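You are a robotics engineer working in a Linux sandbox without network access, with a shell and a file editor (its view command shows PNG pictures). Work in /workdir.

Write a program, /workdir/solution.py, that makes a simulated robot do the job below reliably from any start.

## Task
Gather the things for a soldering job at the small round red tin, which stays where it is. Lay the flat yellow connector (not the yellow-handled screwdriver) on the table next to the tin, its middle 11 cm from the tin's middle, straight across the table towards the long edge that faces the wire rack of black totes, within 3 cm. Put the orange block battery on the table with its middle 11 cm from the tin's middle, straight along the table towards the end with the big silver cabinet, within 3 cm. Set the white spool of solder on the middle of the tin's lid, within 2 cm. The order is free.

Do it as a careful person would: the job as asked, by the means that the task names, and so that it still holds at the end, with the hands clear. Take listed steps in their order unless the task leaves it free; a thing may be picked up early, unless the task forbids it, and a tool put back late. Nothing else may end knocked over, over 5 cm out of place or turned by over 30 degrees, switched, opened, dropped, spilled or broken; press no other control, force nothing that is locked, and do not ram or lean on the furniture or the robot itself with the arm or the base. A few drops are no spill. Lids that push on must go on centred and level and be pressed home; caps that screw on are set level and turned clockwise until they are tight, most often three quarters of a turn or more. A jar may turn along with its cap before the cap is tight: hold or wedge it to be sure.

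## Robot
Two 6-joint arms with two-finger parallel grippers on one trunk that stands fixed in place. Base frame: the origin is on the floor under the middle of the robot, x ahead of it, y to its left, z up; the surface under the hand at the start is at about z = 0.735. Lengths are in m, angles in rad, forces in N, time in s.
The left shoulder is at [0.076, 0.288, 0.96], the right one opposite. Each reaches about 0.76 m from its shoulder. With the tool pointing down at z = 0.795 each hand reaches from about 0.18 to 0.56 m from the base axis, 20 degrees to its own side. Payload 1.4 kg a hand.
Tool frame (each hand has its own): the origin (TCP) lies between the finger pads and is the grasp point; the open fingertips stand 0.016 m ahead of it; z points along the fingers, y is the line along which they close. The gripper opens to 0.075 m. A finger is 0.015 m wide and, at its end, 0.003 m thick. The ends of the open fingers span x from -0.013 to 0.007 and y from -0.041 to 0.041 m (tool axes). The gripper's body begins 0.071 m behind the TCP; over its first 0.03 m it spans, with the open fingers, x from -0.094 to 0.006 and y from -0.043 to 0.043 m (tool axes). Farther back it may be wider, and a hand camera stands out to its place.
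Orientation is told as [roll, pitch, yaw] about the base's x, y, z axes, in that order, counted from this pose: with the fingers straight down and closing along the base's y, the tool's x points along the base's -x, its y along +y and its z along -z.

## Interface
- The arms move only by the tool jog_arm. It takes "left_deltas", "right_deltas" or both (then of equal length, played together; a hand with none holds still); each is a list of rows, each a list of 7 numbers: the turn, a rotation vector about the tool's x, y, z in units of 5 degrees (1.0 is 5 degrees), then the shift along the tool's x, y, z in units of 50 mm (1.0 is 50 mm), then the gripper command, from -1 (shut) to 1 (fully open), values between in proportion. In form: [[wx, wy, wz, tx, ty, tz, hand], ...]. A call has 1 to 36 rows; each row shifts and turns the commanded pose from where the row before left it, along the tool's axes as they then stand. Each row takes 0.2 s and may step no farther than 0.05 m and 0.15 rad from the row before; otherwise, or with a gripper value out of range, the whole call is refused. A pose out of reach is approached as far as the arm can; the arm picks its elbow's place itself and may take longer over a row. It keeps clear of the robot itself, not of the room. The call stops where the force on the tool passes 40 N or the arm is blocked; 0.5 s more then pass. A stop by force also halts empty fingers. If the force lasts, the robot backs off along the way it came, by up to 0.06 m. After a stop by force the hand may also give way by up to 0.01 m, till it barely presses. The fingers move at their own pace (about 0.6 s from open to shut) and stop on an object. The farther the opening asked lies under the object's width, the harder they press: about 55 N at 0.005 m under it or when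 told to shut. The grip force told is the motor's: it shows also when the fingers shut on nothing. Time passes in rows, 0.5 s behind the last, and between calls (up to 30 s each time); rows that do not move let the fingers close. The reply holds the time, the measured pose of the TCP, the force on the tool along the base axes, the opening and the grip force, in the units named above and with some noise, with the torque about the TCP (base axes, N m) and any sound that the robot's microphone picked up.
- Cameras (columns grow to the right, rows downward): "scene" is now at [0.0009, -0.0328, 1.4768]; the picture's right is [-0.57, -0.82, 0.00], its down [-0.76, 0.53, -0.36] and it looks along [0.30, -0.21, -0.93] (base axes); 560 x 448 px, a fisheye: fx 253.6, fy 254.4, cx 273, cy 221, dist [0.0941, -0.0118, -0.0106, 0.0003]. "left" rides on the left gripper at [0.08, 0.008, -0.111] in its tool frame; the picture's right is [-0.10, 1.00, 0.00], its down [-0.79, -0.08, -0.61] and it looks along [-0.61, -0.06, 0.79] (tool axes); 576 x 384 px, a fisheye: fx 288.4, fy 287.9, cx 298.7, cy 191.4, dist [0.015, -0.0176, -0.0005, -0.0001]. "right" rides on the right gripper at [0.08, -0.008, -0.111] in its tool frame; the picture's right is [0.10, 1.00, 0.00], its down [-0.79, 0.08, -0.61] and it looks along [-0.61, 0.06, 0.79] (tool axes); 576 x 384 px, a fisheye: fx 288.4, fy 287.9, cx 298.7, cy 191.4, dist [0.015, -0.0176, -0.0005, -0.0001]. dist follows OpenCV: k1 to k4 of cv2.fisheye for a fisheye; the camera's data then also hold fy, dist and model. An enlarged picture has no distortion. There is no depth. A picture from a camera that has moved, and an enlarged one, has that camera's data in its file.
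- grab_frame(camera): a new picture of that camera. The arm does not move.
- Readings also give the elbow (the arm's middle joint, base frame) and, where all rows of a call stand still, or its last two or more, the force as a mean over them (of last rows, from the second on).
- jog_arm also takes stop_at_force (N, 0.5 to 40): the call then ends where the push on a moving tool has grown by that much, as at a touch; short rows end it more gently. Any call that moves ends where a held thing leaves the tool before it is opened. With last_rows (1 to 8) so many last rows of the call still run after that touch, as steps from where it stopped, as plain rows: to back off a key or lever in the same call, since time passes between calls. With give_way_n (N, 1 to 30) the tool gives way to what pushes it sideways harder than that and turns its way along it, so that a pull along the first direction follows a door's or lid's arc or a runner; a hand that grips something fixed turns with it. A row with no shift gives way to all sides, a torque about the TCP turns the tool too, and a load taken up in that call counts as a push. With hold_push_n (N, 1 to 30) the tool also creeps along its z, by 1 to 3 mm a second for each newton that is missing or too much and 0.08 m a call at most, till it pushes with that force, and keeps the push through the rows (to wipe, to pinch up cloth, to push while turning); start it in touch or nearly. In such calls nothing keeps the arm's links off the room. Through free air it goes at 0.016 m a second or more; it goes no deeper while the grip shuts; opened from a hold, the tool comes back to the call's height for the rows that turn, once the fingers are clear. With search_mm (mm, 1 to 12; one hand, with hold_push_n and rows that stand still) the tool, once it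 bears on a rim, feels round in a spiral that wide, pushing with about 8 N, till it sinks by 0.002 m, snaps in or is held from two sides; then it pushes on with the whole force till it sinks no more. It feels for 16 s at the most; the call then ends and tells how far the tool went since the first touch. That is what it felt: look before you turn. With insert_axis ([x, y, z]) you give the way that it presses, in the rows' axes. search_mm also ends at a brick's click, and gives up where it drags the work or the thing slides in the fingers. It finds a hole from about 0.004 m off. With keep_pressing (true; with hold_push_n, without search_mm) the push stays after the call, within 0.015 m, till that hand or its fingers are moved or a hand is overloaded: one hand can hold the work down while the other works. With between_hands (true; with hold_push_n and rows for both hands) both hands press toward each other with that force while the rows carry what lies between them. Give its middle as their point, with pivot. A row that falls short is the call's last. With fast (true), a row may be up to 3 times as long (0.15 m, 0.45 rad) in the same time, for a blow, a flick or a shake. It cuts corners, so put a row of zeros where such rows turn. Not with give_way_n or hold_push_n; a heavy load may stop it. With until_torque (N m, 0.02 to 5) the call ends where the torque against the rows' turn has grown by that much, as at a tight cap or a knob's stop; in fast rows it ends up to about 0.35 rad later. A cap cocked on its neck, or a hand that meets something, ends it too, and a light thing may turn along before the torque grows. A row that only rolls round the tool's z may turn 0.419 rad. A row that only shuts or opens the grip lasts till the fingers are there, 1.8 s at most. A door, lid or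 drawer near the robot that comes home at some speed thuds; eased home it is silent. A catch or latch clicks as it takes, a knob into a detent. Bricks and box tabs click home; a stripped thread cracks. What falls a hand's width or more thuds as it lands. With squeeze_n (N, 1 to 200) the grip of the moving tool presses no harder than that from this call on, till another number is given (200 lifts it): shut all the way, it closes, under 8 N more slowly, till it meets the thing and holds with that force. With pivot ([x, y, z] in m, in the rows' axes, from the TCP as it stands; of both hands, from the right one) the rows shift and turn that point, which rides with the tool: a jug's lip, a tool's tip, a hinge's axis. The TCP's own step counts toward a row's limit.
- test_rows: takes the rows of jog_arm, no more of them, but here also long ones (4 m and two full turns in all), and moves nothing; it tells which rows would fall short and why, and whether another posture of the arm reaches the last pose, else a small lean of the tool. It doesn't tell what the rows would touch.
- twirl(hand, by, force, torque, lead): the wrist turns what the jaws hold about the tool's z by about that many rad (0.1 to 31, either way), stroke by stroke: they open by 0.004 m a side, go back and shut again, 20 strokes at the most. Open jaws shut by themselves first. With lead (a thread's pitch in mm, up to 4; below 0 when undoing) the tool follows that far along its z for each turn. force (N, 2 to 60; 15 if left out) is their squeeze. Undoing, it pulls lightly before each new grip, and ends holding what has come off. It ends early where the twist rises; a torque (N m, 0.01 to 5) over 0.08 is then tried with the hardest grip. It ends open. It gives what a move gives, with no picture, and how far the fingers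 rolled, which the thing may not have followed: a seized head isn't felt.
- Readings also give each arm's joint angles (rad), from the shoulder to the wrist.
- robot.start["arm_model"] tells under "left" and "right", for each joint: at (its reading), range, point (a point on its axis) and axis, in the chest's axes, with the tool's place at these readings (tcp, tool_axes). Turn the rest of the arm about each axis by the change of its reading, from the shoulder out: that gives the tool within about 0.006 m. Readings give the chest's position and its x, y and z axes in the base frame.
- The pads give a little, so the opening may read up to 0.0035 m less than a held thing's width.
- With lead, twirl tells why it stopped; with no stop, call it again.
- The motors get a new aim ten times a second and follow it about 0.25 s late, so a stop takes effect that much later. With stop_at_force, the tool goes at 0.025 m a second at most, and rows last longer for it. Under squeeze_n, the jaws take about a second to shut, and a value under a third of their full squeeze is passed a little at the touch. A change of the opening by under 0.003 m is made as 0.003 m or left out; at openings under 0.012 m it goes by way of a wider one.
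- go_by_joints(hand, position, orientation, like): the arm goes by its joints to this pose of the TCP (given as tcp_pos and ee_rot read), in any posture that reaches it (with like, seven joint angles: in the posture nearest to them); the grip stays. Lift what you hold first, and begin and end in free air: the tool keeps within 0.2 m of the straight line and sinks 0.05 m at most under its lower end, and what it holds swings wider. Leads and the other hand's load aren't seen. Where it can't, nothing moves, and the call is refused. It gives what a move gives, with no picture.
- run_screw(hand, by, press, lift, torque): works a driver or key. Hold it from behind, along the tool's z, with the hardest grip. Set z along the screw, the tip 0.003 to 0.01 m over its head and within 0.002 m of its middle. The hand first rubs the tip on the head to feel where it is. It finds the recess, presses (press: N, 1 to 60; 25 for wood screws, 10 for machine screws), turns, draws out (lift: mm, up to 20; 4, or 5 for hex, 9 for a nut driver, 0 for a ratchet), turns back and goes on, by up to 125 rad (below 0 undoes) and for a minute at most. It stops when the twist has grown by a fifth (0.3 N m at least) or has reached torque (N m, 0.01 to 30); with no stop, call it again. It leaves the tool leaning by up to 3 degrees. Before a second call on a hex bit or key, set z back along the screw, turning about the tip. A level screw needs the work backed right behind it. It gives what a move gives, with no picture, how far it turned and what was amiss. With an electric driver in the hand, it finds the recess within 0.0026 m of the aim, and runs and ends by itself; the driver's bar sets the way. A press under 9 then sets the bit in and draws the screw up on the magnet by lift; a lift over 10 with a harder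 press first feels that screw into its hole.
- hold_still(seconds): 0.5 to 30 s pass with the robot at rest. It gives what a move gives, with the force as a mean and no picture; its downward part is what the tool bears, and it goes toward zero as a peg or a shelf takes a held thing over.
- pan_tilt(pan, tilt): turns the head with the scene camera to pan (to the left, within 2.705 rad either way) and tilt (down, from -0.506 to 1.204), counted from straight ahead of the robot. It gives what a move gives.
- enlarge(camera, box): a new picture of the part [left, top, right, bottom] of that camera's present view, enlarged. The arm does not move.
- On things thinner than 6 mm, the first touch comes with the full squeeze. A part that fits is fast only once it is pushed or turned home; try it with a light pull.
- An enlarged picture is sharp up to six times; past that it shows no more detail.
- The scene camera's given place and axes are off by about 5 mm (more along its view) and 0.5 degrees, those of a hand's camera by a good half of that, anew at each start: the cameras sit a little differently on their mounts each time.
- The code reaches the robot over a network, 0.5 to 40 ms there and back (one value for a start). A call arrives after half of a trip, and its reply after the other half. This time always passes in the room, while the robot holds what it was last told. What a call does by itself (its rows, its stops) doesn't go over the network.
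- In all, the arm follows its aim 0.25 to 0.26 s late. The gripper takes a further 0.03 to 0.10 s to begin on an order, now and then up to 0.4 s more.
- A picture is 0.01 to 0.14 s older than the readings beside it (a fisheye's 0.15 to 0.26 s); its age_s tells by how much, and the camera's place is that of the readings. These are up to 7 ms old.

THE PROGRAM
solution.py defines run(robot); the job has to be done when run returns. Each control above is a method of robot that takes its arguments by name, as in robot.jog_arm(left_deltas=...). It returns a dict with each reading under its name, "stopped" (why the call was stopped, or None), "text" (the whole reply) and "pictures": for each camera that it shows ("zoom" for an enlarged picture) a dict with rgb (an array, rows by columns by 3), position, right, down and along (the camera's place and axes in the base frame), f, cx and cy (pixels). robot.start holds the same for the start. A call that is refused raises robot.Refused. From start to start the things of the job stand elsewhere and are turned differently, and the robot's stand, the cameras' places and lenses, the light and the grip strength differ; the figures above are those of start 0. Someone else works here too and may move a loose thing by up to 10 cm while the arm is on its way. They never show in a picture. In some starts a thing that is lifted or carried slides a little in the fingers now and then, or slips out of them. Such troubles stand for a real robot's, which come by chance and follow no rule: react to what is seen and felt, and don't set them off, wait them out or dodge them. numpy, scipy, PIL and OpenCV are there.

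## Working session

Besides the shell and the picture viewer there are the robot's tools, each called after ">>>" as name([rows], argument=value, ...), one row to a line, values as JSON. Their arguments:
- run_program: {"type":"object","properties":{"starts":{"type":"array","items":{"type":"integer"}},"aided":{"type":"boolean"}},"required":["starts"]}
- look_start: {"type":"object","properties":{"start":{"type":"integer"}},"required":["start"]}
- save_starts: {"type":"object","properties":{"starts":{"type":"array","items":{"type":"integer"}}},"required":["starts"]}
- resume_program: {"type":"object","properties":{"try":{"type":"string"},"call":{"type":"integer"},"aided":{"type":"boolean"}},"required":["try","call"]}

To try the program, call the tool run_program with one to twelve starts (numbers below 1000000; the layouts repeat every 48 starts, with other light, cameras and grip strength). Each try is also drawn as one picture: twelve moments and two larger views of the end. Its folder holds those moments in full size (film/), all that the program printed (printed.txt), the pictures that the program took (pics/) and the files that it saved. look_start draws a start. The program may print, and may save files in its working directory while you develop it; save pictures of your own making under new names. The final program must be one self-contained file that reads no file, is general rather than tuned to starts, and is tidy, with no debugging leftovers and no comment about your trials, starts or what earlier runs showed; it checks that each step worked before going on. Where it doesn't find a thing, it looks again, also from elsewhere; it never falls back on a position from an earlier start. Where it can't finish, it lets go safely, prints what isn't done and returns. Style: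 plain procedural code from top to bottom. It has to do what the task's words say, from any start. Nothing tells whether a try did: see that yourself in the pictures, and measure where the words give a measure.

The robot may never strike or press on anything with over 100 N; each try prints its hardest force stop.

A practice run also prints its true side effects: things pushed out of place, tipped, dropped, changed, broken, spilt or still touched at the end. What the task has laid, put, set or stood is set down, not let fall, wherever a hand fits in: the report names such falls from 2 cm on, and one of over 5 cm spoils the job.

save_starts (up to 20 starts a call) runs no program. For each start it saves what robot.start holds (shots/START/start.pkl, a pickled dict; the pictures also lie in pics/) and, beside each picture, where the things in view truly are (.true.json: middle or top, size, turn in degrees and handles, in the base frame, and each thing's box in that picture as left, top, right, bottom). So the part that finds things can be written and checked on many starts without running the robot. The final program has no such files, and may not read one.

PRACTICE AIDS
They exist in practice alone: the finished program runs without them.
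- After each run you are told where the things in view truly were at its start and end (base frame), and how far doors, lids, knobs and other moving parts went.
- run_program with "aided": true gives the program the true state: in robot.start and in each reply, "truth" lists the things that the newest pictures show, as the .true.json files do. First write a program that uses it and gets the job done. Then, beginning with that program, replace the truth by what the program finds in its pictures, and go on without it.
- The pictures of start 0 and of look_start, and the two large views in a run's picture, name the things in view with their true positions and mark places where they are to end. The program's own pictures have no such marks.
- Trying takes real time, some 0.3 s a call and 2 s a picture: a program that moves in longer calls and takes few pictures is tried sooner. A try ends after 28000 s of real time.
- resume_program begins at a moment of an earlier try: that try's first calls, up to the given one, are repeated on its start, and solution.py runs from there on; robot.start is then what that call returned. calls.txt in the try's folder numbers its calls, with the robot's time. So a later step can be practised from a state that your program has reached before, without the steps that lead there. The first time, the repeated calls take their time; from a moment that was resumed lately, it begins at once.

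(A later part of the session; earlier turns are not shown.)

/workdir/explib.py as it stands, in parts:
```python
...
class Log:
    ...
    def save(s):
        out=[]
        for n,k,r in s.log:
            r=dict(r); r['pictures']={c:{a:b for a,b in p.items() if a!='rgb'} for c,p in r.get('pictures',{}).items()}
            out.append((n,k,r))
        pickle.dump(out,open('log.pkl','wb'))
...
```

>>> run_program(starts=[325,326,327,328,329,330,331,332,334,335,294,342])

```text
start 325: the program ran to its end; ended at 345 s after 216 calls; force stops 0; side effects: none; picture: runs/065_start325/film.png
truly, at the start (base frame, m): thermocouple connector middle [0.523, 0.518, 0.746], turned -59.0 degrees; work table top [0.559, 0.276, 0.735], turned -45.0 degrees; block battery middle [0.307, 0.264, 0.759], turned -139.0 degrees; solder spool middle [0.315, 0.158, 0.75], turned -34.0 degrees; flux tin lid middle [0.361, 0.219, 0.788], turned -45.0 degrees; data plug middle [0.206, 0.538, 0.739], turned -45.0 degrees; usb cable middle [0.096, 0.555, 0.737]; laptop lid middle [-0.042, 0.618, 0.871], turned to 107.0 degrees (shut 0.0, open 135.0); laptop middle [0.074, 0.722, 0.744], turned -48.0 degrees; flux tin middle [0.361, 0.219, 0.763], turned -45.0 degrees; usb plug middle [0.387, 0.543, 0.738], turned -35.0 degrees; power adapter middle [0.391, 0.465, 0.749], turned 105.0 degrees; usb plug middle [-0.126, 0.714, 0.738], turned 125.0 degrees; motor connector middle [0.593, 0.149, 0.745], turned -45.0 degrees; stepper motor middle [0.484, 0.407, 0.764], turned -35.0 degrees; blower rotor middle [-0.153, 0.472, 1.144], turned to 0.0 degrees (shut 0.0, open 360.0)
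truly, at the end (base frame, m): thermocouple connector middle [0.442, 0.298, 0.746], turned -58.0 degrees; work table top [0.559, 0.276, 0.735], turned -45.0 degrees; block battery middle [0.438, 0.141, 0.759], turned -140.0 degrees; solder spool middle [0.361, 0.218, 0.81], turned -33.0 degrees; flux tin lid middle [0.361, 0.219, 0.788], turned -45.0 degrees
truly, parts that move: laptop lid turns from 0 (shut) to 135 (open) degrees: 107 at the start, 107 to 107 on the way, 107 at the end; blower rotor turns from 0 (shut) to 360 (open) degrees: 0 at the start, 0 to 0 on the way, 0 at the end; carton lid turns from 0 (shut) to 150 (open) degrees: -0 at the start, -0 to -0 on the way, -0 at the end
The connector, the battery and the spool are in place.

start 326: the program ran to its end; ended at 354 s after 225 calls; force stops 0; side effects: none; picture: runs/065_start326/film.png
truly, at the start (base frame, m): thermocouple connector middle [0.477, 0.638, 0.746], turned -59.0 degrees; work table top [0.523, 0.382, 0.735], turned -45.0 degrees; block battery middle [0.294, 0.402, 0.759], turned -54.0 degrees; solder spool middle [0.223, 0.233, 0.75], turned -125.0 degrees; flux tin lid middle [0.325, 0.325, 0.788], turned -45.0 degrees; data plug middle [0.17, 0.644, 0.739], turned -45.0 degrees; rubber grommet middle [0.038, 0.568, 0.738], turned -45.0 degrees; usb cable middle [0.061, 0.661, 0.737]; power adapter middle [0.356, 0.571, 0.749], turned 105.0 degrees; splice connector middle [-0.032, 0.562, 0.74], turned -25.0 degrees; laptop lid middle [-0.077, 0.724, 0.871], turned to 107.0 degrees (shut 0.0, open 135.0); usb plug middle [0.351, 0.649, 0.738], turned -35.0 degrees; flux tin middle [0.325, 0.325, 0.763], turned -45.0 degrees; blower rotor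 middle [-0.189, 0.578, 1.144], turned to 0.0 degrees (shut 0.0, open 360.0); stepper motor middle [0.449, 0.513, 0.764], turned -35.0 degrees; motor connector middle [0.558, 0.255, 0.745], turned -45.0 degrees
truly, at the end (base frame, m): thermocouple connector middle [0.403, 0.414, 0.746], turned -56.0 degrees; work table top [0.523, 0.382, 0.735], turned -45.0 degrees; block battery middle [0.4, 0.26, 0.759], turned -56.0 degrees; solder spool middle [0.325, 0.317, 0.81], turned -119.0 degrees; flux tin lid middle [0.325, 0.325, 0.788], turned -45.0 degrees
truly, parts that move: laptop lid turns from 0 (shut) to 135 (open) degrees: 107 at the start, 107 to 107 on the way, 107 at the end; blower rotor turns from 0 (shut) to 360 (open) degrees: 0 at the start, 0 to 0 on the way, 0 at the end; carton lid turns from 0 (shut) to 150 (open) degrees: -0 at the start, -0 to -0 on the way, -0 at the end
The connector, the battery and the spool are in place.

start 327: the program ran to its end; ended at 418 s after 253 calls; force stops 0; side effects: none; picture: runs/065_start327/film.png
truly, at the start (base frame, m): thermocouple connector middle [0.542, 0.578, 0.746], turned -59.0 degrees; work table top [0.558, 0.347, 0.735], turned -45.0 degrees; block battery middle [0.303, 0.528, 0.759], turned 86.0 degrees; solder spool middle [0.278, 0.101, 0.75], turned -143.0 degrees; flux tin lid middle [0.361, 0.29, 0.788], turned -45.0 degrees; data plug middle [0.205, 0.609, 0.739], turned -45.0 degrees; usb cable middle [0.096, 0.626, 0.737]; laptop lid middle [-0.042, 0.689, 0.871], turned to 107.0 degrees (shut 0.0, open 135.0); rubber grommet middle [0.073, 0.533, 0.738], turned -45.0 degrees; laptop middle [0.073, 0.793, 0.744], turned -48.0 degrees;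 usb plug middle [0.387, 0.614, 0.738], turned -35.0 degrees; power adapter middle [0.391, 0.536, 0.749], turned 105.0 degrees; flux tin middle [0.361, 0.29, 0.763], turned -45.0 degrees; stepper motor middle [0.484, 0.477, 0.764], turned -35.0 degrees; usb plug middle [-0.127, 0.785, 0.738], turned 125.0 degrees; blower rotor middle [-0.154, 0.542, 1.144], turned to 0.0 degrees (shut 0.0, open 360.0)
truly, at the end (base frame, m): thermocouple connector middle [0.443, 0.366, 0.746], turned -59.0 degrees; work table top [0.558, 0.347, 0.735], turned -45.0 degrees; block battery middle [0.432, 0.213, 0.759], turned 91.0 degrees; solder spool middle [0.359, 0.291, 0.81], turned -143.0 degrees; flux tin lid middle [0.36, 0.29, 0.788], turned -45.0 degrees
truly, parts that move: laptop lid turns from 0 (shut) to 135 (open) degrees: 107 at the start, 107 to 107 on the way, 107 at the end; blower rotor turns from 0 (shut) to 360 (open) degrees: 0 at the start, 0 to 0 on the way, 0 at the end; carton lid turns from 0 (shut) to 150 (open) degrees: -0 at the start, -0 to -0 on the way, -0 at the end
Setback: the spool is not where it was.
The connector, the battery and the spool are in place.

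start 328: the program ran to its end; ended at 370 s after 230 calls; force stops 0; side effects: none; picture: runs/065_start328/film.png
truly, at the start (base frame, m): work table top [0.59, -0.2, 0.735], turned -90.0 degrees; block battery middle [0.456, 0.056, 0.759], turned -3.0 degrees; solder spool middle [0.325, -0.331, 0.75], turned 166.0 degrees; flux tin lid middle [0.41, -0.1, 0.788], turned -90.0 degrees; flux tin middle [0.41, -0.1, 0.763], turned -90.0 degrees; rubber grommet middle [0.379, 0.275, 0.738], turned -90.0 degrees; splice connector middle [0.325, 0.32, 0.74], turned -70.0 degrees; motor connector middle [0.525, -0.314, 0.745], turned -90.0 degrees; data plug middle [0.526, 0.235, 0.739], turned -90.0 degrees; usb cable middle [0.461, 0.325, 0.737]; power adapter middle [0.606, 0.052, 0.749], turned 60.0 degrees; stepper motor middle [0.63, -0.055, 0.764], turned -80.0 degrees; usb plug middle [0.658, 0.11, 0.738], turned -80.0 degrees; laptop lid middle [0.408, 0.467, 0.871], turned to 107.0 degrees (shut 0.0, open 135.0); blower rotor middle [0.225, 0.442, 1.144], turned to 0.0 degrees (shut 0.0, open 360.0); screwdriver middle [0.639, -0.403, 0.747], turned -160.0 degrees
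truly, at the end (base frame, m): thermocouple connector middle [0.525, -0.107, 0.746], turned -160.0 degrees; work table top [0.59, -0.2, 0.735], turned -90.0 degrees; block battery middle [0.413, -0.209, 0.759], turned 0.0 degrees; solder spool middle [0.411, -0.101, 0.81], turned 167.0 degrees; flux tin lid middle [0.41, -0.1, 0.788], turned -90.0 degrees; blower rotor middle [0.225, 0.442, 1.144], turned to 0.0 degrees (shut 0.0, open 360.0)
truly, parts that move: laptop lid turns from 0 (shut) to 135 (open) degrees: 107 at the start, 107 to 107 on the way, 107 at the end; blower rotor turns from 0 (shut) to 360 (open) degrees: 0 at the start, 0 to 0 on the way, 0 at the end; carton lid turns from 0 (shut) to 150 (open) degrees: -0 at the start, -0 to -0 on the way, -0 at the end
The connector, the battery and the spool are in place.

start 329: the program ran to its end; ended at 365 s after 222 calls; force stops 0; side effects: none; picture: runs/065_start329/film.png
truly, at the start (base frame, m): thermocouple connector middle [0.563, 0.539, 0.746], turned -59.0 degrees; work table top [0.559, 0.276, 0.735], turned -45.0 degrees; block battery middle [0.414, 0.371, 0.759], turned 83.0 degrees; solder spool middle [0.417, -0.039, 0.75], turned 133.0 degrees; flux tin lid middle [0.361, 0.219, 0.788], turned -45.0 degrees; laptop lid middle [-0.042, 0.618, 0.871], turned to 107.0 degrees (shut 0.0, open 135.0); data plug middle [0.205, 0.538, 0.739], turned -45.0 degrees; usb cable middle [0.096, 0.555, 0.737]; flux tin middle [0.361, 0.219, 0.763], turned -45.0 degrees; laptop middle [0.074, 0.722, 0.744], turned -48.0 degrees; usb plug middle [0.387, 0.543, 0.738], turned -35.0 degrees; power adapter middle [0.391, 0.465, 0.749], turned 105.0 degrees;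 blower rotor middle [-0.154, 0.472, 1.144], turned to 0.0 degrees (shut 0.0, open 360.0); motor connector middle [0.593, 0.149, 0.745], turned -45.0 degrees; blower stand middle [-0.214, 0.478, 0.948], turned -45.0 degrees; usb plug middle [-0.127, 0.714, 0.738], turned 125.0 degrees
truly, at the end (base frame, m): thermocouple connector middle [0.443, 0.293, 0.746], turned -72.0 degrees; work table top [0.559, 0.276, 0.735], turned -45.0 degrees; block battery middle [0.441, 0.137, 0.759], turned 79.0 degrees; solder spool middle [0.363, 0.218, 0.81], turned 132.0 degrees; flux tin lid middle [0.361, 0.219, 0.788], turned -45.0 degrees
truly, parts that move: laptop lid turns from 0 (shut) to 135 (open) degrees: 107 at the start, 107 to 107 on the way, 107 at the end; blower rotor turns from 0 (shut) to 360 (open) degrees: 0 at the start, 0 to 0 on the way, 0 at the end; carton lid turns from 0 (shut) to 150 (open) degrees: -0 at the start, -0 to -0 on the way, -0 at the end
The connector, the battery and the spool are in place.

start 330: the program ran to its end; ended at 356 s after 222 calls; force stops 0; side effects: none; picture: runs/065_start330/film.png
truly, at the start (base frame, m): thermocouple connector middle [0.738, 0.12, 0.746], turned -104.0 degrees; work table top [0.59, -0.15, 0.735], turned -90.0 degrees; block battery middle [0.416, 0.151, 0.759], turned -118.0 degrees; solder spool middle [0.233, -0.057, 0.75], turned -95.0 degrees; flux tin lid middle [0.41, -0.05, 0.788], turned -90.0 degrees; flux tin middle [0.41, -0.05, 0.763], turned -90.0 degrees; rubber grommet middle [0.379, 0.325, 0.738], turned -90.0 degrees; data plug middle [0.526, 0.285, 0.739], turned -90.0 degrees; splice connector middle [0.325, 0.37, 0.74], turned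 -70.0 degrees; power adapter middle [0.606, 0.102, 0.749], turned 60.0 degrees; usb cable middle [0.461, 0.375, 0.737]; stepper motor middle [0.63, -0.005, 0.764], turned -80.0 degrees; usb plug middle [0.658, 0.16, 0.738], turned -80.0 degrees; motor connector middle [0.525, -0.264, 0.745], turned -90.0 degrees; laptop lid middle [0.408, 0.517, 0.871], turned to 107.0 degrees (shut 0.0, open 135.0); blower rotor middle [0.225, 0.492, 1.144], turned to 0.0 degrees (shut 0.0, open 360.0)
truly, at the end (base frame, m): thermocouple connector middle [0.519, -0.049, 0.746], turned -164.0 degrees; work table top [0.59, -0.15, 0.735], turned -90.0 degrees; block battery middle [0.419, -0.156, 0.759], turned -131.0 degrees; solder spool middle [0.413, -0.05, 0.81], turned -104.0 degrees; flux tin lid middle [0.41, -0.05, 0.788], turned -90.0 degrees
truly, parts that move: laptop lid turns from 0 (shut) to 135 (open) degrees: 107 at the start, 107 to 107 on the way, 107 at the end; blower rotor turns from 0 (shut) to 360 (open) degrees: 0 at the start, 0 to 0 on the way, 0 at the end; carton lid turns from 0 (shut) to 150 (open) degrees: -0 at the start, -0 to -0 on the way, -0 at the end
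The connector, the battery and the spool are in place.

start 331: the program ran to its end; ended at 364 s after 224 calls; force stops 0; side effects: none; picture: runs/065_start331/film.png
truly, at the start (base frame, m): thermocouple connector middle [0.701, 0.115, 0.746], turned -104.0 degrees; work table top [0.59, -0.1, 0.735], turned -90.0 degrees; block battery middle [0.461, 0.113, 0.759], turned -155.0 degrees; solder spool middle [0.371, -0.185, 0.75], turned 177.0 degrees; flux tin lid middle [0.41, 0.0, 0.788], turned -90.0 degrees; laptop lid middle [0.4, 0.577, 0.87], turned to 108.7 degrees (shut 0.0, open 135.0); blower stand middle [0.187, 0.589, 0.948], turned -90.0 degrees; blower lead middle [0.097, 0.667, 1.007]; splice connector middle [0.325, 0.42, 0.74], turned -70.0 degrees; flux tin middle [0.41, 0.0, 0.763], turned -90.0 degrees; rubber grommet middle [0.379, 0.375, 0.738], turned -90.0 degrees; inline regulator middle [0.097, 0.667, 0.863], turned -90.0 degrees; usb cable middle [0.461, 0.425, 0.737]; motor connector middle [0.525, -0.214, 0.745], turned -90.0 degrees; regulator lead middle [0.097, 0.667, 0.75]; usb plug middle [0.416, 0.694, 0.738], turned 80.0 degrees
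truly, at the end (base frame, m): thermocouple connector middle [0.527, -0.006, 0.746], turned -158.0 degrees; work table top [0.59, -0.1, 0.735], turned -90.0 degrees; block battery middle [0.418, -0.11, 0.759], turned -158.0 degrees; solder spool middle [0.41, 0.001, 0.81], turned 177.0 degrees; flux tin lid middle [0.41, 0.0, 0.788], turned -90.0 degrees
truly, parts that move: laptop lid turns from 0 (shut) to 135 (open) degrees: 108.7 at the start, 108.7 to 108.7 on the way, 108.7 at the end; carton lid turns from 0 (shut) to 150 (open) degrees: -0 at the start, -0 to -0 on the way, -0 at the end
The connector, the battery and the spool are in place.

start 332: the program ran to its end; ended at 343 s after 216 calls; force stops 0; side effects: none; picture: runs/065_start332/film.png
truly, at the start (base frame, m): thermocouple connector middle [0.492, 0.507, 0.746], turned -59.0 degrees; work table top [0.559, 0.276, 0.735], turned -45.0 degrees; block battery middle [0.266, 0.348, 0.759], turned -47.0 degrees; solder spool middle [0.25, -0.018, 0.75], turned 66.0 degrees; flux tin lid middle [0.361, 0.219, 0.788], turned -45.0 degrees; laptop lid middle [-0.042, 0.618, 0.871], turned to 107.0 degrees (shut 0.0, open 135.0); data plug middle [0.206, 0.538, 0.739], turned -45.0 degrees; usb cable middle [0.096, 0.555, 0.737]; rubber grommet middle [0.073, 0.462, 0.738], turned -45.0 degrees; flux tin middle [0.361, 0.219, 0.763], turned -45.0 degrees; laptop middle [0.074, 0.722, 0.744], turned -48.0 degrees; power adapter middle [0.391, 0.465, 0.749], turned 105.0 degrees; usb plug middle [0.387, 0.543, 0.738], turned -35.0 degrees; blower rotor middle [-0.153, 0.472, 1.144], turned to 0.0 degrees (shut 0.0, open 360.0); motor connector middle [0.593,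 0.149, 0.745], turned -45.0 degrees; stepper motor middle [0.484, 0.407, 0.764], turned -35.0 degrees
truly, at the end (base frame, m): thermocouple connector middle [0.442, 0.306, 0.746], turned -59.0 degrees; work table top [0.559, 0.276, 0.735], turned -45.0 degrees; block battery middle [0.44, 0.153, 0.759], turned -49.0 degrees; solder spool middle [0.362, 0.22, 0.81], turned 67.0 degrees; flux tin lid middle [0.361, 0.219, 0.788], turned -45.0 degrees
truly, parts that move: laptop lid turns from 0 (shut) to 135 (open) degrees: 107 at the start, 107 to 107 on the way, 107 at the end; blower rotor turns from 0 (shut) to 360 (open) degrees: 0 at the start, 0 to 0 on the way, 0 at the end; carton lid turns from 0 (shut) to 150 (open) degrees: -0 at the start, -0 to -0 on the way, -0 at the end
The connector, the battery and the spool are in place.

start 334: the program ran to its end; ended at 374 s after 227 calls; force stops 0; side effects: none; picture: runs/065_start334/film.png
truly, at the start (base frame, m): thermocouple connector middle [0.724, 0.081, 0.746], turned -104.0 degrees; work table top [0.59, -0.1, 0.735], turned -90.0 degrees; block battery middle [0.521, 0.111, 0.759], turned -141.0 degrees; solder spool middle [0.29, -0.2, 0.75], turned 64.0 degrees; flux tin lid middle [0.41, 0.0, 0.788], turned -90.0 degrees; flux tin middle [0.41, 0.0, 0.763], turned -90.0 degrees; motor connector middle [0.525, -0.214, 0.745], turned -90.0 degrees; rubber grommet middle [0.379, 0.375, 0.738], turned -90.0 degrees; splice connector middle [0.325, 0.42, 0.74], turned -70.0 degrees; power adapter middle [0.606, 0.152, 0.749], turned 60.0 degrees; data plug middle [0.526, 0.335, 0.739], turned -90.0 degrees; stepper motor middle [0.63, 0.045, 0.764], turned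 -80.0 degrees; usb cable middle [0.461, 0.425, 0.737]; usb plug middle [0.658, 0.21, 0.738], turned -80.0 degrees
truly, at the end (base frame, m): thermocouple connector middle [0.524, -0.008, 0.746], turned -160.0 degrees; work table top [0.59, -0.1, 0.735], turned -90.0 degrees; block battery middle [0.408, -0.117, 0.759], turned -139.0 degrees; solder spool middle [0.411, 0.002, 0.81], turned 64.0 degrees; flux tin lid middle [0.41, 0.0, 0.788], turned -90.0 degrees
truly, parts that move: laptop lid turns from 0 (shut) to 135 (open) degrees: 107 at the start, 107 to 107 on the way, 107 at the end; carton lid turns from 0 (shut) to 150 (open) degrees: -0 at the start, -0 to -0 on the way, -0 at the end
The connector, the battery and the spool are in place.

start 335: the program ran to its end; ended at 366 s after 240 calls; force stops 0; side effects: none; picture: runs/065_start335/film.png
truly, at the start (base frame, m): thermocouple connector middle [0.765, 0.118, 0.746], turned -104.0 degrees; work table top [0.59, -0.1, 0.735], turned -90.0 degrees; block battery middle [0.504, 0.082, 0.759], turned 8.0 degrees; solder spool middle [0.213, -0.099, 0.75], turned 116.0 degrees; flux tin lid middle [0.41, 0.0, 0.788], turned -90.0 degrees; flux tin middle [0.41, 0.0, 0.763], turned -90.0 degrees; rubber grommet middle [0.379, 0.375, 0.738], turned -90.0 degrees; motor connector middle [0.525, -0.214, 0.745], turned -90.0 degrees; power adapter middle [0.605, 0.152, 0.749], turned 60.0 degrees; data plug middle [0.526, 0.335, 0.739], turned -90.0 degrees; stepper motor middle [0.63, 0.045, 0.764], turned -80.0 degrees; splice connector middle [0.325, 0.42, 0.74], turned -70.0 degrees; usb cable middle [0.46, 0.425, 0.737]; usb plug middle [0.658, 0.211,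 0.738], turned -80.0 degrees; laptop lid middle [0.408, 0.567, 0.871], turned to 107.0 degrees (shut 0.0, open 135.0); screwdriver middle [0.639, -0.302, 0.747], turned -160.0 degrees
truly, at the end (base frame, m): thermocouple connector middle [0.523, -0.008, 0.746], turned -162.0 degrees; work table top [0.59, -0.1, 0.735], turned -90.0 degrees; block battery middle [0.413, -0.112, 0.759], turned -10.0 degrees; solder spool middle [0.413, 0.002, 0.81], turned 83.0 degrees; flux tin lid middle [0.41, 0.0, 0.788], turned -90.0 degrees
truly, parts that move: laptop lid turns from 0 (shut) to 135 (open) degrees: 107 at the start, 107 to 107 on the way, 107 at the end; carton lid turns from 0 (shut) to 150 (open) degrees: -0 at the start, -0 to -0 on the way, -0 at the end
The connector, the battery and the spool are in place.

start 294: the program ran to its end; ended at 374 s after 231 calls; force stops 0; side effects: none; picture: runs/065_start294/film.png
truly, at the start (base frame, m): thermocouple connector middle [0.713, -0.055, 0.746], turned -104.0 degrees; work table top [0.59, -0.2, 0.735], turned -90.0 degrees; block battery middle [0.372, 0.074, 0.759], turned 117.0 degrees; solder spool middle [0.214, -0.178, 0.75], turned 102.0 degrees; flux tin lid middle [0.41, -0.1, 0.788], turned -90.0 degrees; flux tin middle [0.41, -0.1, 0.763], turned -90.0 degrees; motor connector middle [0.525, -0.314, 0.745], turned -90.0 degrees; rubber grommet middle [0.379, 0.275, 0.738], turned -90.0 degrees; splice connector middle [0.325, 0.32, 0.74], turned -70.0 degrees; data plug middle [0.526, 0.235, 0.739], turned -90.0 degrees; power adapter middle [0.606, 0.052, 0.749], turned 60.0 degrees; usb cable middle [0.461, 0.325, 0.737]; stepper motor middle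 [0.63, -0.055, 0.764], turned -80.0 degrees; usb plug middle [0.658, 0.11, 0.738], turned -80.0 degrees; screwdriver middle [0.639, -0.403, 0.747], turned -160.0 degrees; laptop lid middle [0.408, 0.467, 0.871], turned to 107.0 degrees (shut 0.0, open 135.0)
truly, at the end (base frame, m): thermocouple connector middle [0.533, -0.091, 0.746], turned -31.0 degrees; work table top [0.59, -0.2, 0.735], turned -90.0 degrees; block battery middle [0.414, -0.209, 0.759], turned 121.0 degrees; solder spool middle [0.41, -0.096, 0.81], turned 80.0 degrees; flux tin lid middle [0.41, -0.1, 0.788], turned -90.0 degrees; blower rotor middle [0.225, 0.442, 1.144], turned to 0.0 degrees (shut 0.0, open 360.0)
truly, parts that move: laptop lid turns from 0 (shut) to 135 (open) degrees: 107 at the start, 107 to 107 on the way, 107 at the end; blower rotor turns from 0 (shut) to 360 (open) degrees: 0 at the start, 0 to 0 on the way, 0 at the end; carton lid turns from 0 (shut) to 150 (open) degrees: -0 at the start, -0 to -0 on the way, -0 at the end
The connector, the battery and the spool are in place.

start 342: the program ran to its end; ended at 592 s after 369 calls; force stops 0; side effects: none; picture: runs/065_start342/film.png
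truly, at the start (base frame, m): thermocouple connector middle [0.713, -0.055, 0.746], turned -104.0 degrees; work table top [0.59, -0.2, 0.735], turned -90.0 degrees; block battery middle [0.372, 0.074, 0.759], turned 117.0 degrees; solder spool middle [0.214, -0.178, 0.75], turned 102.0 degrees; flux tin lid middle [0.41, -0.1, 0.788], turned -90.0 degrees; flux tin middle [0.41, -0.1, 0.763], turned -90.0 degrees; rubber grommet middle [0.379, 0.275, 0.738], turned -90.0 degrees; motor connector middle [0.525, -0.314, 0.745], turned -90.0 degrees; splice connector middle [0.325, 0.32, 0.74], turned -70.0 degrees; data plug middle [0.526, 0.235, 0.739], turned -90.0 degrees; power adapter middle [0.606, 0.052, 0.749], turned 60.0 degrees; usb cable middle [0.461, 0.325, 0.737]; stepper motor middle [0.63, -0.055, 0.764], turned -80.0 degrees; usb plug middle [0.658, 0.11, 0.738], turned -80.0 degrees
truly, at the end (base frame, m): thermocouple connector middle [0.525, -0.105, 0.746], turned -150.0 degrees; work table top [0.59, -0.2, 0.735], turned -90.0 degrees; block battery middle [0.415, -0.209, 0.759], turned 121.0 degrees; solder spool middle [0.412, -0.099, 0.81], turned 60.0 degrees; flux tin lid middle [0.41, -0.1, 0.788], turned -90.0 degrees; blower rotor middle [0.225, 0.442, 1.144], turned to 0.0 degrees (shut 0.0, open 360.0)
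truly, parts that move: blower rotor turns from 0 (shut) to 360 (open) degrees: 0 at the start, 0 to 0 on the way, 0 at the end; laptop lid turns from 0 (shut) to 135 (open) degrees: 107 at the start, 107 to 107 on the way, 107 at the end; carton lid turns from 0 (shut) to 150 (open) degrees: -0 at the start, -0 to -0 on the way, -0 at the end
The connector, the battery and the spool are in place.
```

```bash
cd /workdir; grep "plan \|  off \|SETBACK\|STOP\|touch\|held at" runs/065_start342/notes.txt | cut -c1-175 | head -70; echo; grep "plan \|  off \|SETBACK\|STOP\|touch\|held at\|find" runs/064_start318/notes.txt | cut -c1-175 | head -70
```

```text
[30]   off connector [182.4  47.1   0. ]
[30]   off battery [-37.2 282.    0. ]
[30]   off spool [-193.1  -77.9  -59. ]
[42] plan connector right cost 5.8 (place 0.7) [693.  -50.1 756.5] head -2 tilt 48 bank 14 pad [5.  1.1 8.9] open 56 gaps [13.4 24.3 19.4] spare 12 -> [511.7 -98.  759.3] head
[42] plan battery right cost 0.7 (place 0.0) [360.9  73.2 767. ] head 27 tilt 12 bank 0 pad [0. 0. 2.] open 54 gaps [107.8  94.5  87.3] spare 60 -> [ 398.3 -209.1  767. ] head
[47] plan battery right cost 0.8 (place 0.1) [362.7  75.3 766.7] head 26 tilt 15 bank 0 pad [0. 0. 2.] open 54 gaps [108.4  95.   85.9] spare 49 -> [ 398.  -209.2  766.7] head
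[67]   held at [365.2  69.2 784.3] yaw 117   0.87
[72]   held at [ 402.6 -219.4  847.8] yaw 119   0.96
[90]   touch [ 0.9  1.4 -1.1]
[102]   off connector [182.4  47.2   0. ]
[102]   off battery [5.5 2.6 0. ]
[102]   off spool [-193.1  -78.   -59. ]
[114] plan connector right cost 5.9 (place 1.0) [693.  -50.1 756.5] head -2 tilt 48 bank 14 pad [5.  1.1 8.9] open 56 gaps [16.1 23.2 19.4] spare 12 -> [511.  -98.3 756.5] hea
[117] plan connector right cost 8.2 (place 1.1) [684.6 -51.8 756.3] head -1 tilt 50 bank 14 pad [-5.  -1.1  8.8] open 56 gaps [ 9.2 16.1 15.6] spare 8 -> [ 502.1 -102.1  759.8
[124] plan connector right cost 8.7 (place 1.1) [685.2 -50.9 756.1] head -1 tilt 51 bank 14 pad [-5.  -1.1  8.8] open 56 gaps [ 7.5 14.8 11.9] spare 9 -> [ 508.  -108.1  759.5
[135]   held at [684.1 -56.5 749.1] yaw -13   0.4
[140]   held at [509.9 -99.2 854. ] yaw 50   0.4
[157]   touch [5.8 1.8 5.5]
[170]   off connector [184.   37.1   0. ]
[170]   off battery [5.5 2.4 0. ]
[170]   off spool [-193.   -77.9  -59. ]
[182] plan connector right cost 4.1 (place 2.3) [678.4 -59.3 753.7] head -1 tilt 48 bank 0 pad [-11.1   0.    6. ] open 54 gaps [55.3 47.7 21.8] spare 11 -> [503.8 -80.4 753.7
[185] plan connector right cost 9.8 (place 3.3) [671.5 -62.7 755.8] head 1 tilt 51 bank 14 pad [-22.2  -0.    8.5] open 54 gaps [41.1 61.  11.6] spare 7 -> [497.9 -71.8 760.3]
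[191] plan connector right cost 12.0 (place 4.2) [674.1 -63.9 755.9] head 6 tilt 54 bank 14 pad [-21.4  -2.3   9. ] open 59 gaps [30.2 61.4  3.9] spare 7 -> [500.1 -71.2 760.4
[202]   held at [703.2 -68.1 758.6] yaw 0   0.49
[207]   held at [ 500.6 -114.5  861. ] yaw -66   0.45
[219]   touch [ 5.2  2.3 16.2]
[231]   off connector [24.  13.6  0. ]
[231]   off battery [5.5 2.5 0. ]
[231]   off spool [-193.1  -78.1  -59. ]
[243] plan connector left cost 2.8 (place 1.7) [520.4 -75.5 754.9] head -25 tilt 39 bank 0 pad [-11.1  -0.    6. ] open 54 gaps [29.2 17.1 44.9] spare 55 -> [504.  -80.8 754.9
[247] plan connector left cost 3.1 (place 1.7) [521.9 -75.4 755.7] head -29 tilt 33 bank 0 pad [-10.7   1.1   6. ] open 56 gaps [36.2 17.7 59.9] spare 38 -> [505.8 -80.  757.1
[263]   held at [533.4 -79.4 764.8] yaw -32   0.83
[268]   held at [508.9 -97.3 822.8] yaw -59   0.77
[289]   touch [ 2.7 -1.5 -3. ]
[301]   off connector [ 0.8 -0.2 -0. ]
[301]   off battery [5.5 2.5 0. ]
[301]   off spool [-193.1  -78.1  -59. ]
[313] plan spool right cost 2.5 (place 1.0) [ 210.7 -174.7  756.5] head -30 tilt -33 bank 0 pad [ 0.  0. -2.] open 75 gaps [46.4 55.7 29.9] spare 236 -> [403.6 -96.8 815.5] he
[317] plan spool right cost 2.9 (place 1.1) [ 209.9 -175.6  756.5] head -30 tilt -21 bank 0 pad [ 0.  0. -2.] open 75 gaps [64.2 59.4 54.1] spare 243 -> [402.8 -95.3 815.5] he
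[332]   held at [ 220.5 -179.3  782.9] yaw 3   0.61
[337]   held at [400.9 -98.9 853. ] yaw -40   0.82
[359]   touch [  1.8   0.9 -10.2]
[370]   off connector [ 0.7 -0.2  0. ]
[370]   off battery [5.5 2.5 0. ]
[370]   off spool [2.3 1.4 0. ]
[370]   off connector [ 0.7 -0.2  0. ]
[370]   off battery [5.5 2.5 0. ]
[370]   off spool [2.3 1.4 0. ]

[14] find scene tin [357.  290.5 764.5] yaw -1  0.98
[23] find scene spool [289.5 129.1 750.5] yaw -1  1.0
[24] find scene tin [357.  289.6 764.5] yaw -3  0.99
[26] find scene battery None 0.58
[28] find scene connector [555.1 571.  746. ] yaw 31  1.0
[30] find scene battery None 0.58
[36] find scene battery None 0.58
[42] find left battery [177.9 395.5 759. ] yaw 27  1.0
[51] find left battery None 0.58
[59] find right battery None 0.58
[68] find right battery None 0.58
[72]   off connector [120.3 203.7  -0. ]
[72]   off battery [-256.8  183.7    0. ]
[72]   off spool [ -67.4 -160.4  -59. ]
[84] plan connector left cost 1.0 (place 0.1) [544.7 564.9 756.8] head 31 tilt 24 bank 0 pad [-5.6  0.   6. ] open 54 gaps [47.4 58.5 71.9] spare 40 -> [423.4 363.2 756.8] hea
[88] plan connector left cost 1.2 (place 0.1) [544.7 564.3 756.4] head 30 tilt 27 bank 0 pad [-5.6 -0.   6. ] open 54 gaps [43.6 54.9 69.9] spare 40 -> [423.2 363.1 756.4] hea
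[101]   held at [547.7 565.  765.1] yaw 30   0.96
[105]   held at [432.5 367.9 831.9] yaw 20   0.96
[123]   touch [ 2.6  0.3 -1.1]
[132] find scene spool [289.5 129.2 750.5] yaw 4  1.0
[133] find scene tin [356.9 289.5 764.5] yaw -2  0.98
[134] find scene battery [180.7 394.6 759. ] yaw 27  1.0
[135] find scene connector [436.3 362.6 746. ] yaw 20  1.0
[135]   off connector [ 1.6 -4.7  0. ]
[135]   off battery [-254.   182.9    0. ]
[135]   off spool [ -67.4 -160.3  -59. ]
[147] plan battery left cost 3.0 (place 0.8) [186.  396.3 769. ] head 17 tilt -36 bank 0 pad [ 4.7 -0.8  2. ] open 47 gaps [36.2 23.8 36.2] spare 205 -> [437.2 216.1 770. ] he
[152] plan battery left cost 2.9 (place 0.5) [187.8 396.2 769.1] head 17 tilt -27 bank 0 pad [ 4.7 -0.8  2. ] open 47 gaps [37.2 25.  54.6] spare 219 -> [436.8 215.5 769.1] he
[168]   held at [208.2 397.7 808.7] yaw 17   0.4
[173]   held at [442.  210.6 882.9] yaw 60   0.97
[189]   touch [-0.8 -1.5  0.4]
[197] find scene spool [289.5 129.2 750.5] yaw 1  1.0
[198] find scene tin [356.8 289.5 764.5] yaw -3  0.98
[199] find scene battery [433.1 211.5 759. ] yaw 60  1.0
[200] find scene connector [436.3 362.5 746. ] yaw 20  1.0
[200]   off connector [ 1.7 -4.8  0. ]
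[200]   off battery [-1.5 -0.2  0. ]
[200]   off spool [ -67.3 -160.3  -59. ]
[212] plan spool left cost 1.7 (place 0.6) [286.1 131.2 755.5] head -30 tilt 0 bank 0 pad [ 0.  0. -2.] open 75 gaps [95.6 71.  78.5] spare 208 -> [353.4 291.6 814.5] head -31
[217] plan spool left cost 1.8 (place 0.6) [286.3 131.5 755.5] head -30 tilt 0 bank 0 pad [ 0.  0. -2.] open 75 gaps [95.2 70.6 78.5] spare 189 -> [353.4 291.5 814.5] head -31
[231]   held at [284.6 133.9 782.6] yaw 2   0.8
[236]   held at [357.3 292.2 852.9] yaw 0   0.45
[252]   touch [ 4.1 -0.1  1.8]
[261] find scene spool [363.3 290.6 809.5] yaw 0  1.0
[262] find scene battery [433.1 211.6 759. ] yaw 60  1.0
[263] find scene connector [436.9 362.8 746. ] yaw 20  1.0
[263]   off connector [ 2.3 -4.5  0. ]
[263]   off battery [-1.5 -0.1  0. ]
[263]   off spool [6.5 1.1 0. ]
[263]   off connector [ 2.3 -4.5  0. ]
[263]   off battery [-1.5 -0.1  0. ]
[263]   off spool [6.5 1.1 0. ]
```

```bash
cd /workdir; awk '/^\[11[4-9]\]|^\[1[2-7][0-9]\]/' runs/065_start342/notes.txt | grep -v "   ease" | cut -c1-170 | head -80
```

```text
[114] warp [  1.   -0.   -4.3   0.    1.  -17.4   0.    0.    1. ]
[114] plan connector right cost 5.9 (place 1.0) [693.  -50.1 756.5] head -2 tilt 48 bank 14 pad [5.  1.1 8.9] open 56 gaps [16.1 23.2 19.4] spare 12 -> [511.  -98.3 756.5
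[117]   saw connector (0.5, 'colour', array([-9.4,  9.2, 17.7,  2.8, -2.4,  1.5,  1.9, -1.9,  0.5]))
[117]   saw connector (0.45, 'colour', array([-8.1,  9.7, 18. ,  2.6, -2. ,  1.6,  1.7, -1.9,  0.6]))
[117]   error [-9.4  9.2 17.7] [ 2.8 -2.4  1.5]
[117] plan connector right cost 8.2 (place 1.1) [684.6 -51.8 756.3] head -1 tilt 50 bank 14 pad [-5.  -1.1  8.8] open 56 gaps [ 9.2 16.1 15.6] spare 8 -> [ 502.1 -102.1  
[120]   saw connector (0.57, 'colour', array([-1.1, -0.4,  0.8,  0.4,  0.1,  0.2,  0.7,  0.8, -0.1]))
[120]   saw connector (0.58, 'colour', array([-1.1, -0.4,  0.8,  0.4,  0.1,  0.2,  0.7,  0.8, -0.1]))
[120]   error [-10.4   8.9  18.4] [ 3.2 -2.3  1.7]
[124]   saw connector (0.21, 'colour', array([ 0.1, -1. , -1.8,  0.5, -0.2, -0.6, -0. ,  0.3,  3.1]))
[124]   saw connector (0.25, 'colour', array([ 0.1, -1. , -1.8,  0.5, -0.2, -0.6, -0. ,  0.3,  3.1]))
[124]   unseen connector hidden
[124] plan connector right cost 8.7 (place 1.1) [685.2 -50.9 756.1] head -1 tilt 51 bank 14 pad [-5.  -1.1  8.8] open 56 gaps [ 7.5 14.8 11.9] spare 9 -> [ 508.  -108.1  
[129]   saw connector
[129]   unseen connector hidden
[131]   lowered [ 2.3  0.6 -3.9] height -4.336808689942018e-14 spare 9.461209698169547 [3.6 0.4 1.5]
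[132]   grip 0.0312 56.1
[135]   held at [684.1 -56.5 749.1] yaw -13   0.4
[135]   placing 1.6 [ 508.3 -106.1  755.5] head 62 tilt 47 bank 14
[138]   unseen tin hidden
[140]   held at [509.9 -99.2 854. ] yaw 50   0.4
[140]   placing 1.09 [ 508.3 -106.1  755.5] head 62 tilt 47 bank 14
[146]    down [ 510.2 -104.9  773.2] lead [5.9 0.6 2.1] [-1.  -0.3  0.3]
[147]    down [ 510.7 -105.   772. ] lead [5.4 0.7 1.3] [-4.7 -0.3  1.1]
[148]    down [ 510.6 -104.8  770. ] lead [5.5 0.5 1.3] [-0.9  0.3 -0.5]
[149]    down [ 510.1 -105.4  767.6] lead [6.  1.1 1.7] [-1.8 -0.6  0.3]
[150]    down [ 509.9 -105.3  765.8] lead [6.2 1.  1.5] [-2.2  0.2  0.9]
[151]    down [ 510.1 -105.1  763.4] lead [6.  0.8 1.9] [-0.8 -0.2  1.9]
[152]    down [ 511.1 -105.2  762.6] lead [5.  0.9 0.7] [-0.8 -1.  -0.1]
[153]    down [ 510.7 -105.3  760.8] lead [5.4 1.  0.5] [-2.  -0.5  1.4]
[154]    down [ 511.8 -105.   760.8] lead [ 4.3  0.7 -1.5] [-2.  -0.8  2.2]
[155]    down [ 512.5 -105.2  761. ] lead [ 3.6  0.9 -3.7] [-3.  -0.7  2.3]
[156]    down [ 514.1 -104.6  760.8] lead [ 2.   0.3 -5.5] [-5.2 -1.6  4.9]
[157]   touch [5.8 1.8 5.5]
[165] find scene spool [ 210.3 -174.3  750.5] yaw 0  1.0
[166] find scene tin [403.3 -96.3 764.5] yaw 5  0.95
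[167] find scene battery [ 408.3 -204.   759. ] yaw 121  0.97
[170] find scene connector [697.3 -59.7 746. ] yaw -1  0.99
[170]   off connector [184.   37.1   0. ]
[170]   off battery [5.5 2.4 0. ]
[170]   off spool [-193.   -77.9  -59. ]
```

View /workdir/runs/065_start342/film.png

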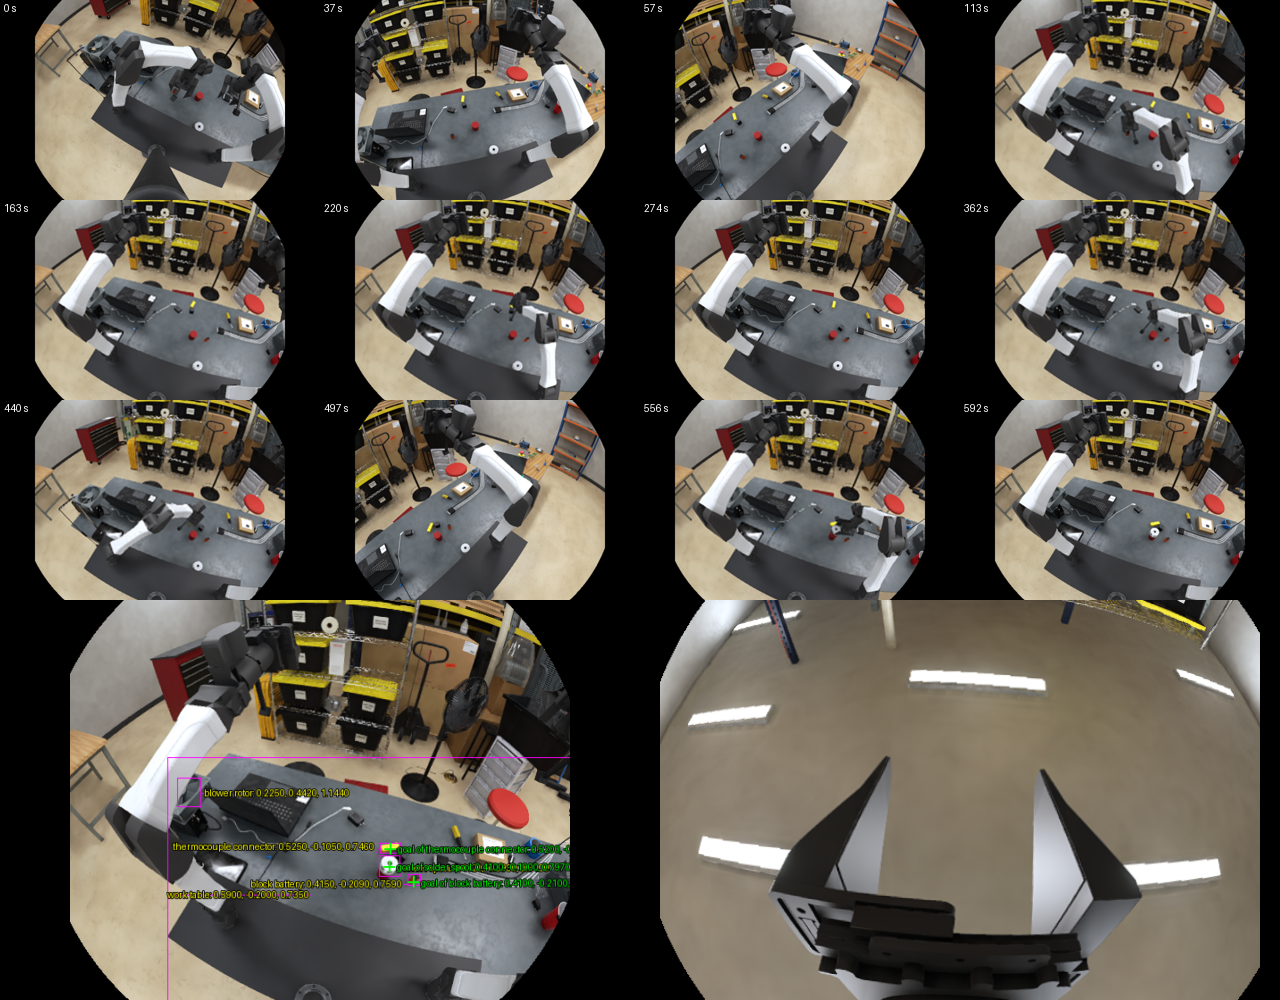

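```bash
cd /workdir; ls runs/065_start342/film; python - <<'E'
from PIL import Image
import glob
fs=sorted(glob.glob('/workdir/runs/065_start342/film/*.png'))
c=Image.new('RGB',(1500,1000))
for k,i in enumerate([4,5,6,7,10,11]):
    c.paste(Image.open(fs[i]).crop((340,170,500,330)).resize((500,500),Image.LANCZOS),(k%3*500,k//3*500))
c.save('/workdir/pics/a.jpg')
E
```

```text
00_0s.png
01_37s.png
02_57s.png
03_113s.png
04_163s.png
05_220s.png
06_274s.png
07_362s.png
08_440s.png
09_497s.png
10_556s.png
11_592s.png
```

View /workdir/pics/a.jpg

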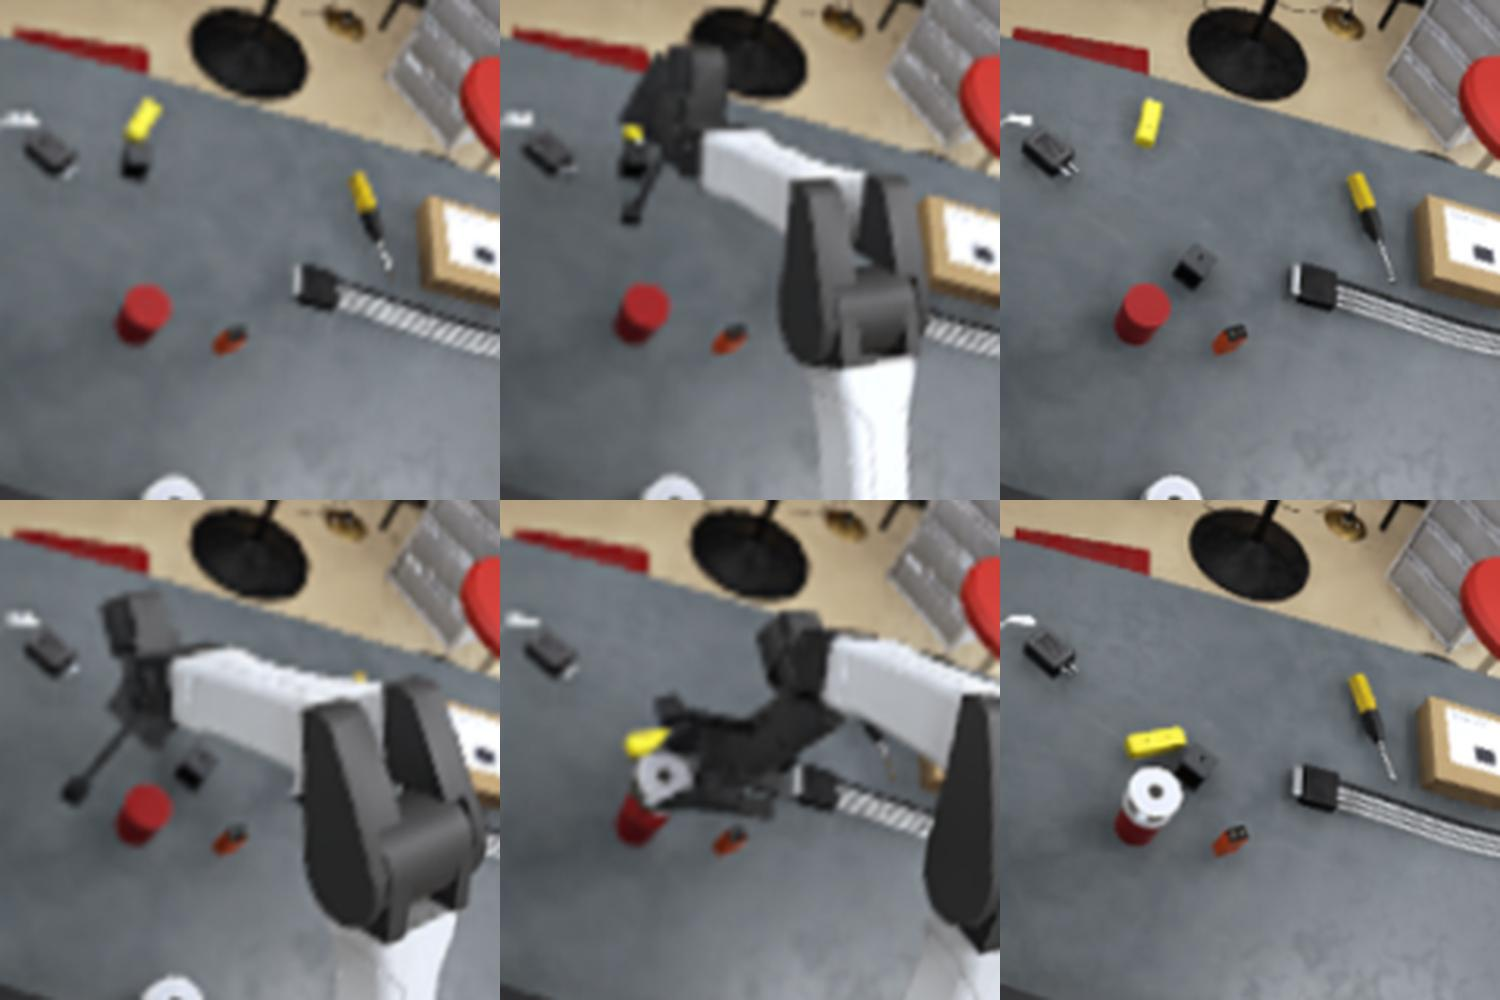

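```bash
cd /workdir; cat > t72.py <<'E'
import glob,re,numpy as np,collections
W=collections.defaultdict(list)
for f in sorted(glob.glob('runs/0[4-6]*/notes.txt')):
    run=f.split('/')[1]
    if int(run[:3])<44: continue
    L=open(f).read().splitlines(); kind=None
    for i,l in enumerate(L):
        m=re.search(r'  saw (connector|battery|spool)',l)
        if m: kind=m.group(1)
        m=re.search(r'plan (\w+) (left|right) cost.*bank (-?\d+).*open (\d+)',l)
        if m: last={**globals().get('last',{}),m.group(1):l}
        m=re.search(r'  grip ([\d.]+)',l)
        if m and kind:
            held=[float(x.split()[-1]) for x in L[i:i+60] if 'held at' in x][:2]
            W[kind].append((float(m.group(1))*1000,run,held,last[kind][:120]))
for k,v in W.items():
    w=np.array([x[0] for x in v]); print(k,len(w),np.histogram(w,np.arange(0,62,1))[0].tolist())
    lo,hi={'connector':(21,26),'battery':(12,26),'spool':(41,58)}[k]
    for x in sorted(v):
        if not lo<x[0]<hi: print('  ',round(x[0],1),x[1],x[2],x[3])
    print(' both unseen:',[(round(x[0],1),x[1]) for x in v if x[2] and max(x[2])<=0.4])
E
python t72.py
```

```text
battery 121 [0, 0, 0, 0, 0, 0, 0, 0, 0, 0, 0, 0, 0, 0, 0, 0, 61, 0, 0, 0, 0, 0, 0, 0, 1, 59, 0, 0, 0, 0, 0, 0, 0, 0, 0, 0, 0, 0, 0, 0, 0, 0, 0, 0, 0, 0, 0, 0, 0, 0, 0, 0, 0, 0, 0, 0, 0, 0, 0, 0, 0]
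 both unseen: []
connector 134 [9, 0, 0, 0, 0, 0, 0, 0, 0, 0, 0, 0, 0, 0, 0, 0, 0, 0, 0, 0, 0, 0, 0, 0, 7, 117, 0, 0, 0, 0, 0, 1, 0, 0, 0, 0, 0, 0, 0, 0, 0, 0, 0, 0, 0, 0, 0, 0, 0, 0, 0, 0, 0, 0, 0, 0, 0, 0, 0, 0, 0]
   0.0 046_start150 [] [131] plan connector right cost 22.8 (place 1.4) [696.6 -57.1 760.2] head 4 tilt 57 bank 14 pad [-13.9  -4.5  13.8] open
   0.0 046_start150 [] [174] plan connector right cost 24.7 (place 1.4) [697.  -51.5 759.7] head 3 tilt 56 bank 21 pad [-13.9  -4.5  13.1] open
   0.0 051_start198 [] [123] plan connector right cost 18.5 (place 1.0) [701.4 -46.  759.7] head -0 tilt 52 bank 21 pad [-15.1  -3.2  12.7] ope
   0.0 051_start198 [] [161] plan connector right cost 23.5 (place 4.8) [692.8 -41.1 758.3] head -12 tilt 54 bank 21 pad [-27.7   0.   11.5] op
   0.0 051_start198 [] [204] plan connector right cost 30.9 (place 9.6) [692.  -39.8 758.3] head -12 tilt 54 bank 21 pad [-27.8  -0.   11.5] op
   0.0 051_start198 [] [389] plan connector right cost 60.0 (place 17.2) [699.3 -42.2 759.5] head -8 tilt 54 bank 21 pad [-32.1  -3.4  12.7] op
   0.0 051_start198 [] [428] plan connector right cost 62.1 (place 18.6) [700.2 -40.9 757.5] head -8 tilt 54 bank 21 pad [-32.1  -3.4  10.7] op
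   0.0 051_start246 [] [122] plan connector right cost 26.0 (place 1.1) [696.  -57.7 759.3] head 5 tilt 53 bank 21 pad [-23.2  -7.5  12.3] open
   0.0 051_start246 [] [388] plan connector right cost 50.9 (place 1.4) [695.5 -41.7 758.4] head -9 tilt 56 bank 21 pad [-30.3  -6.4  11.8] ope
   31.2 065_start342 [0.4, 0.4] [124] plan connector right cost 8.7 (place 1.1) [685.2 -50.9 756.1] head -1 tilt 51 bank 14 pad [-5.  -1.1  8.8] open 56
 both unseen: [(25.3, '045_start220'), (25.2, '060_start298'), (25.2, '060_start298'), (31.2, '065_start342')]
spool 127 [0, 0, 0, 0, 0, 0, 0, 0, 0, 0, 0, 0, 0, 0, 0, 0, 0, 0, 0, 0, 0, 0, 0, 0, 0, 0, 0, 0, 0, 0, 0, 0, 0, 0, 0, 0, 0, 0, 0, 0, 0, 0, 0, 0, 0, 0, 0, 0, 0, 0, 0, 0, 0, 0, 24, 61, 40, 2, 0, 0, 0]
 both unseen: [(54.8, '045_start206'), (55.4, '045_start206'), (56.0, '046_start204'), (55.1, '047_start211'), (55.6, '049_start219'), (56.0, '063_start303'), (56.0, '063_start307'), (55.8, '065_start327')]
```

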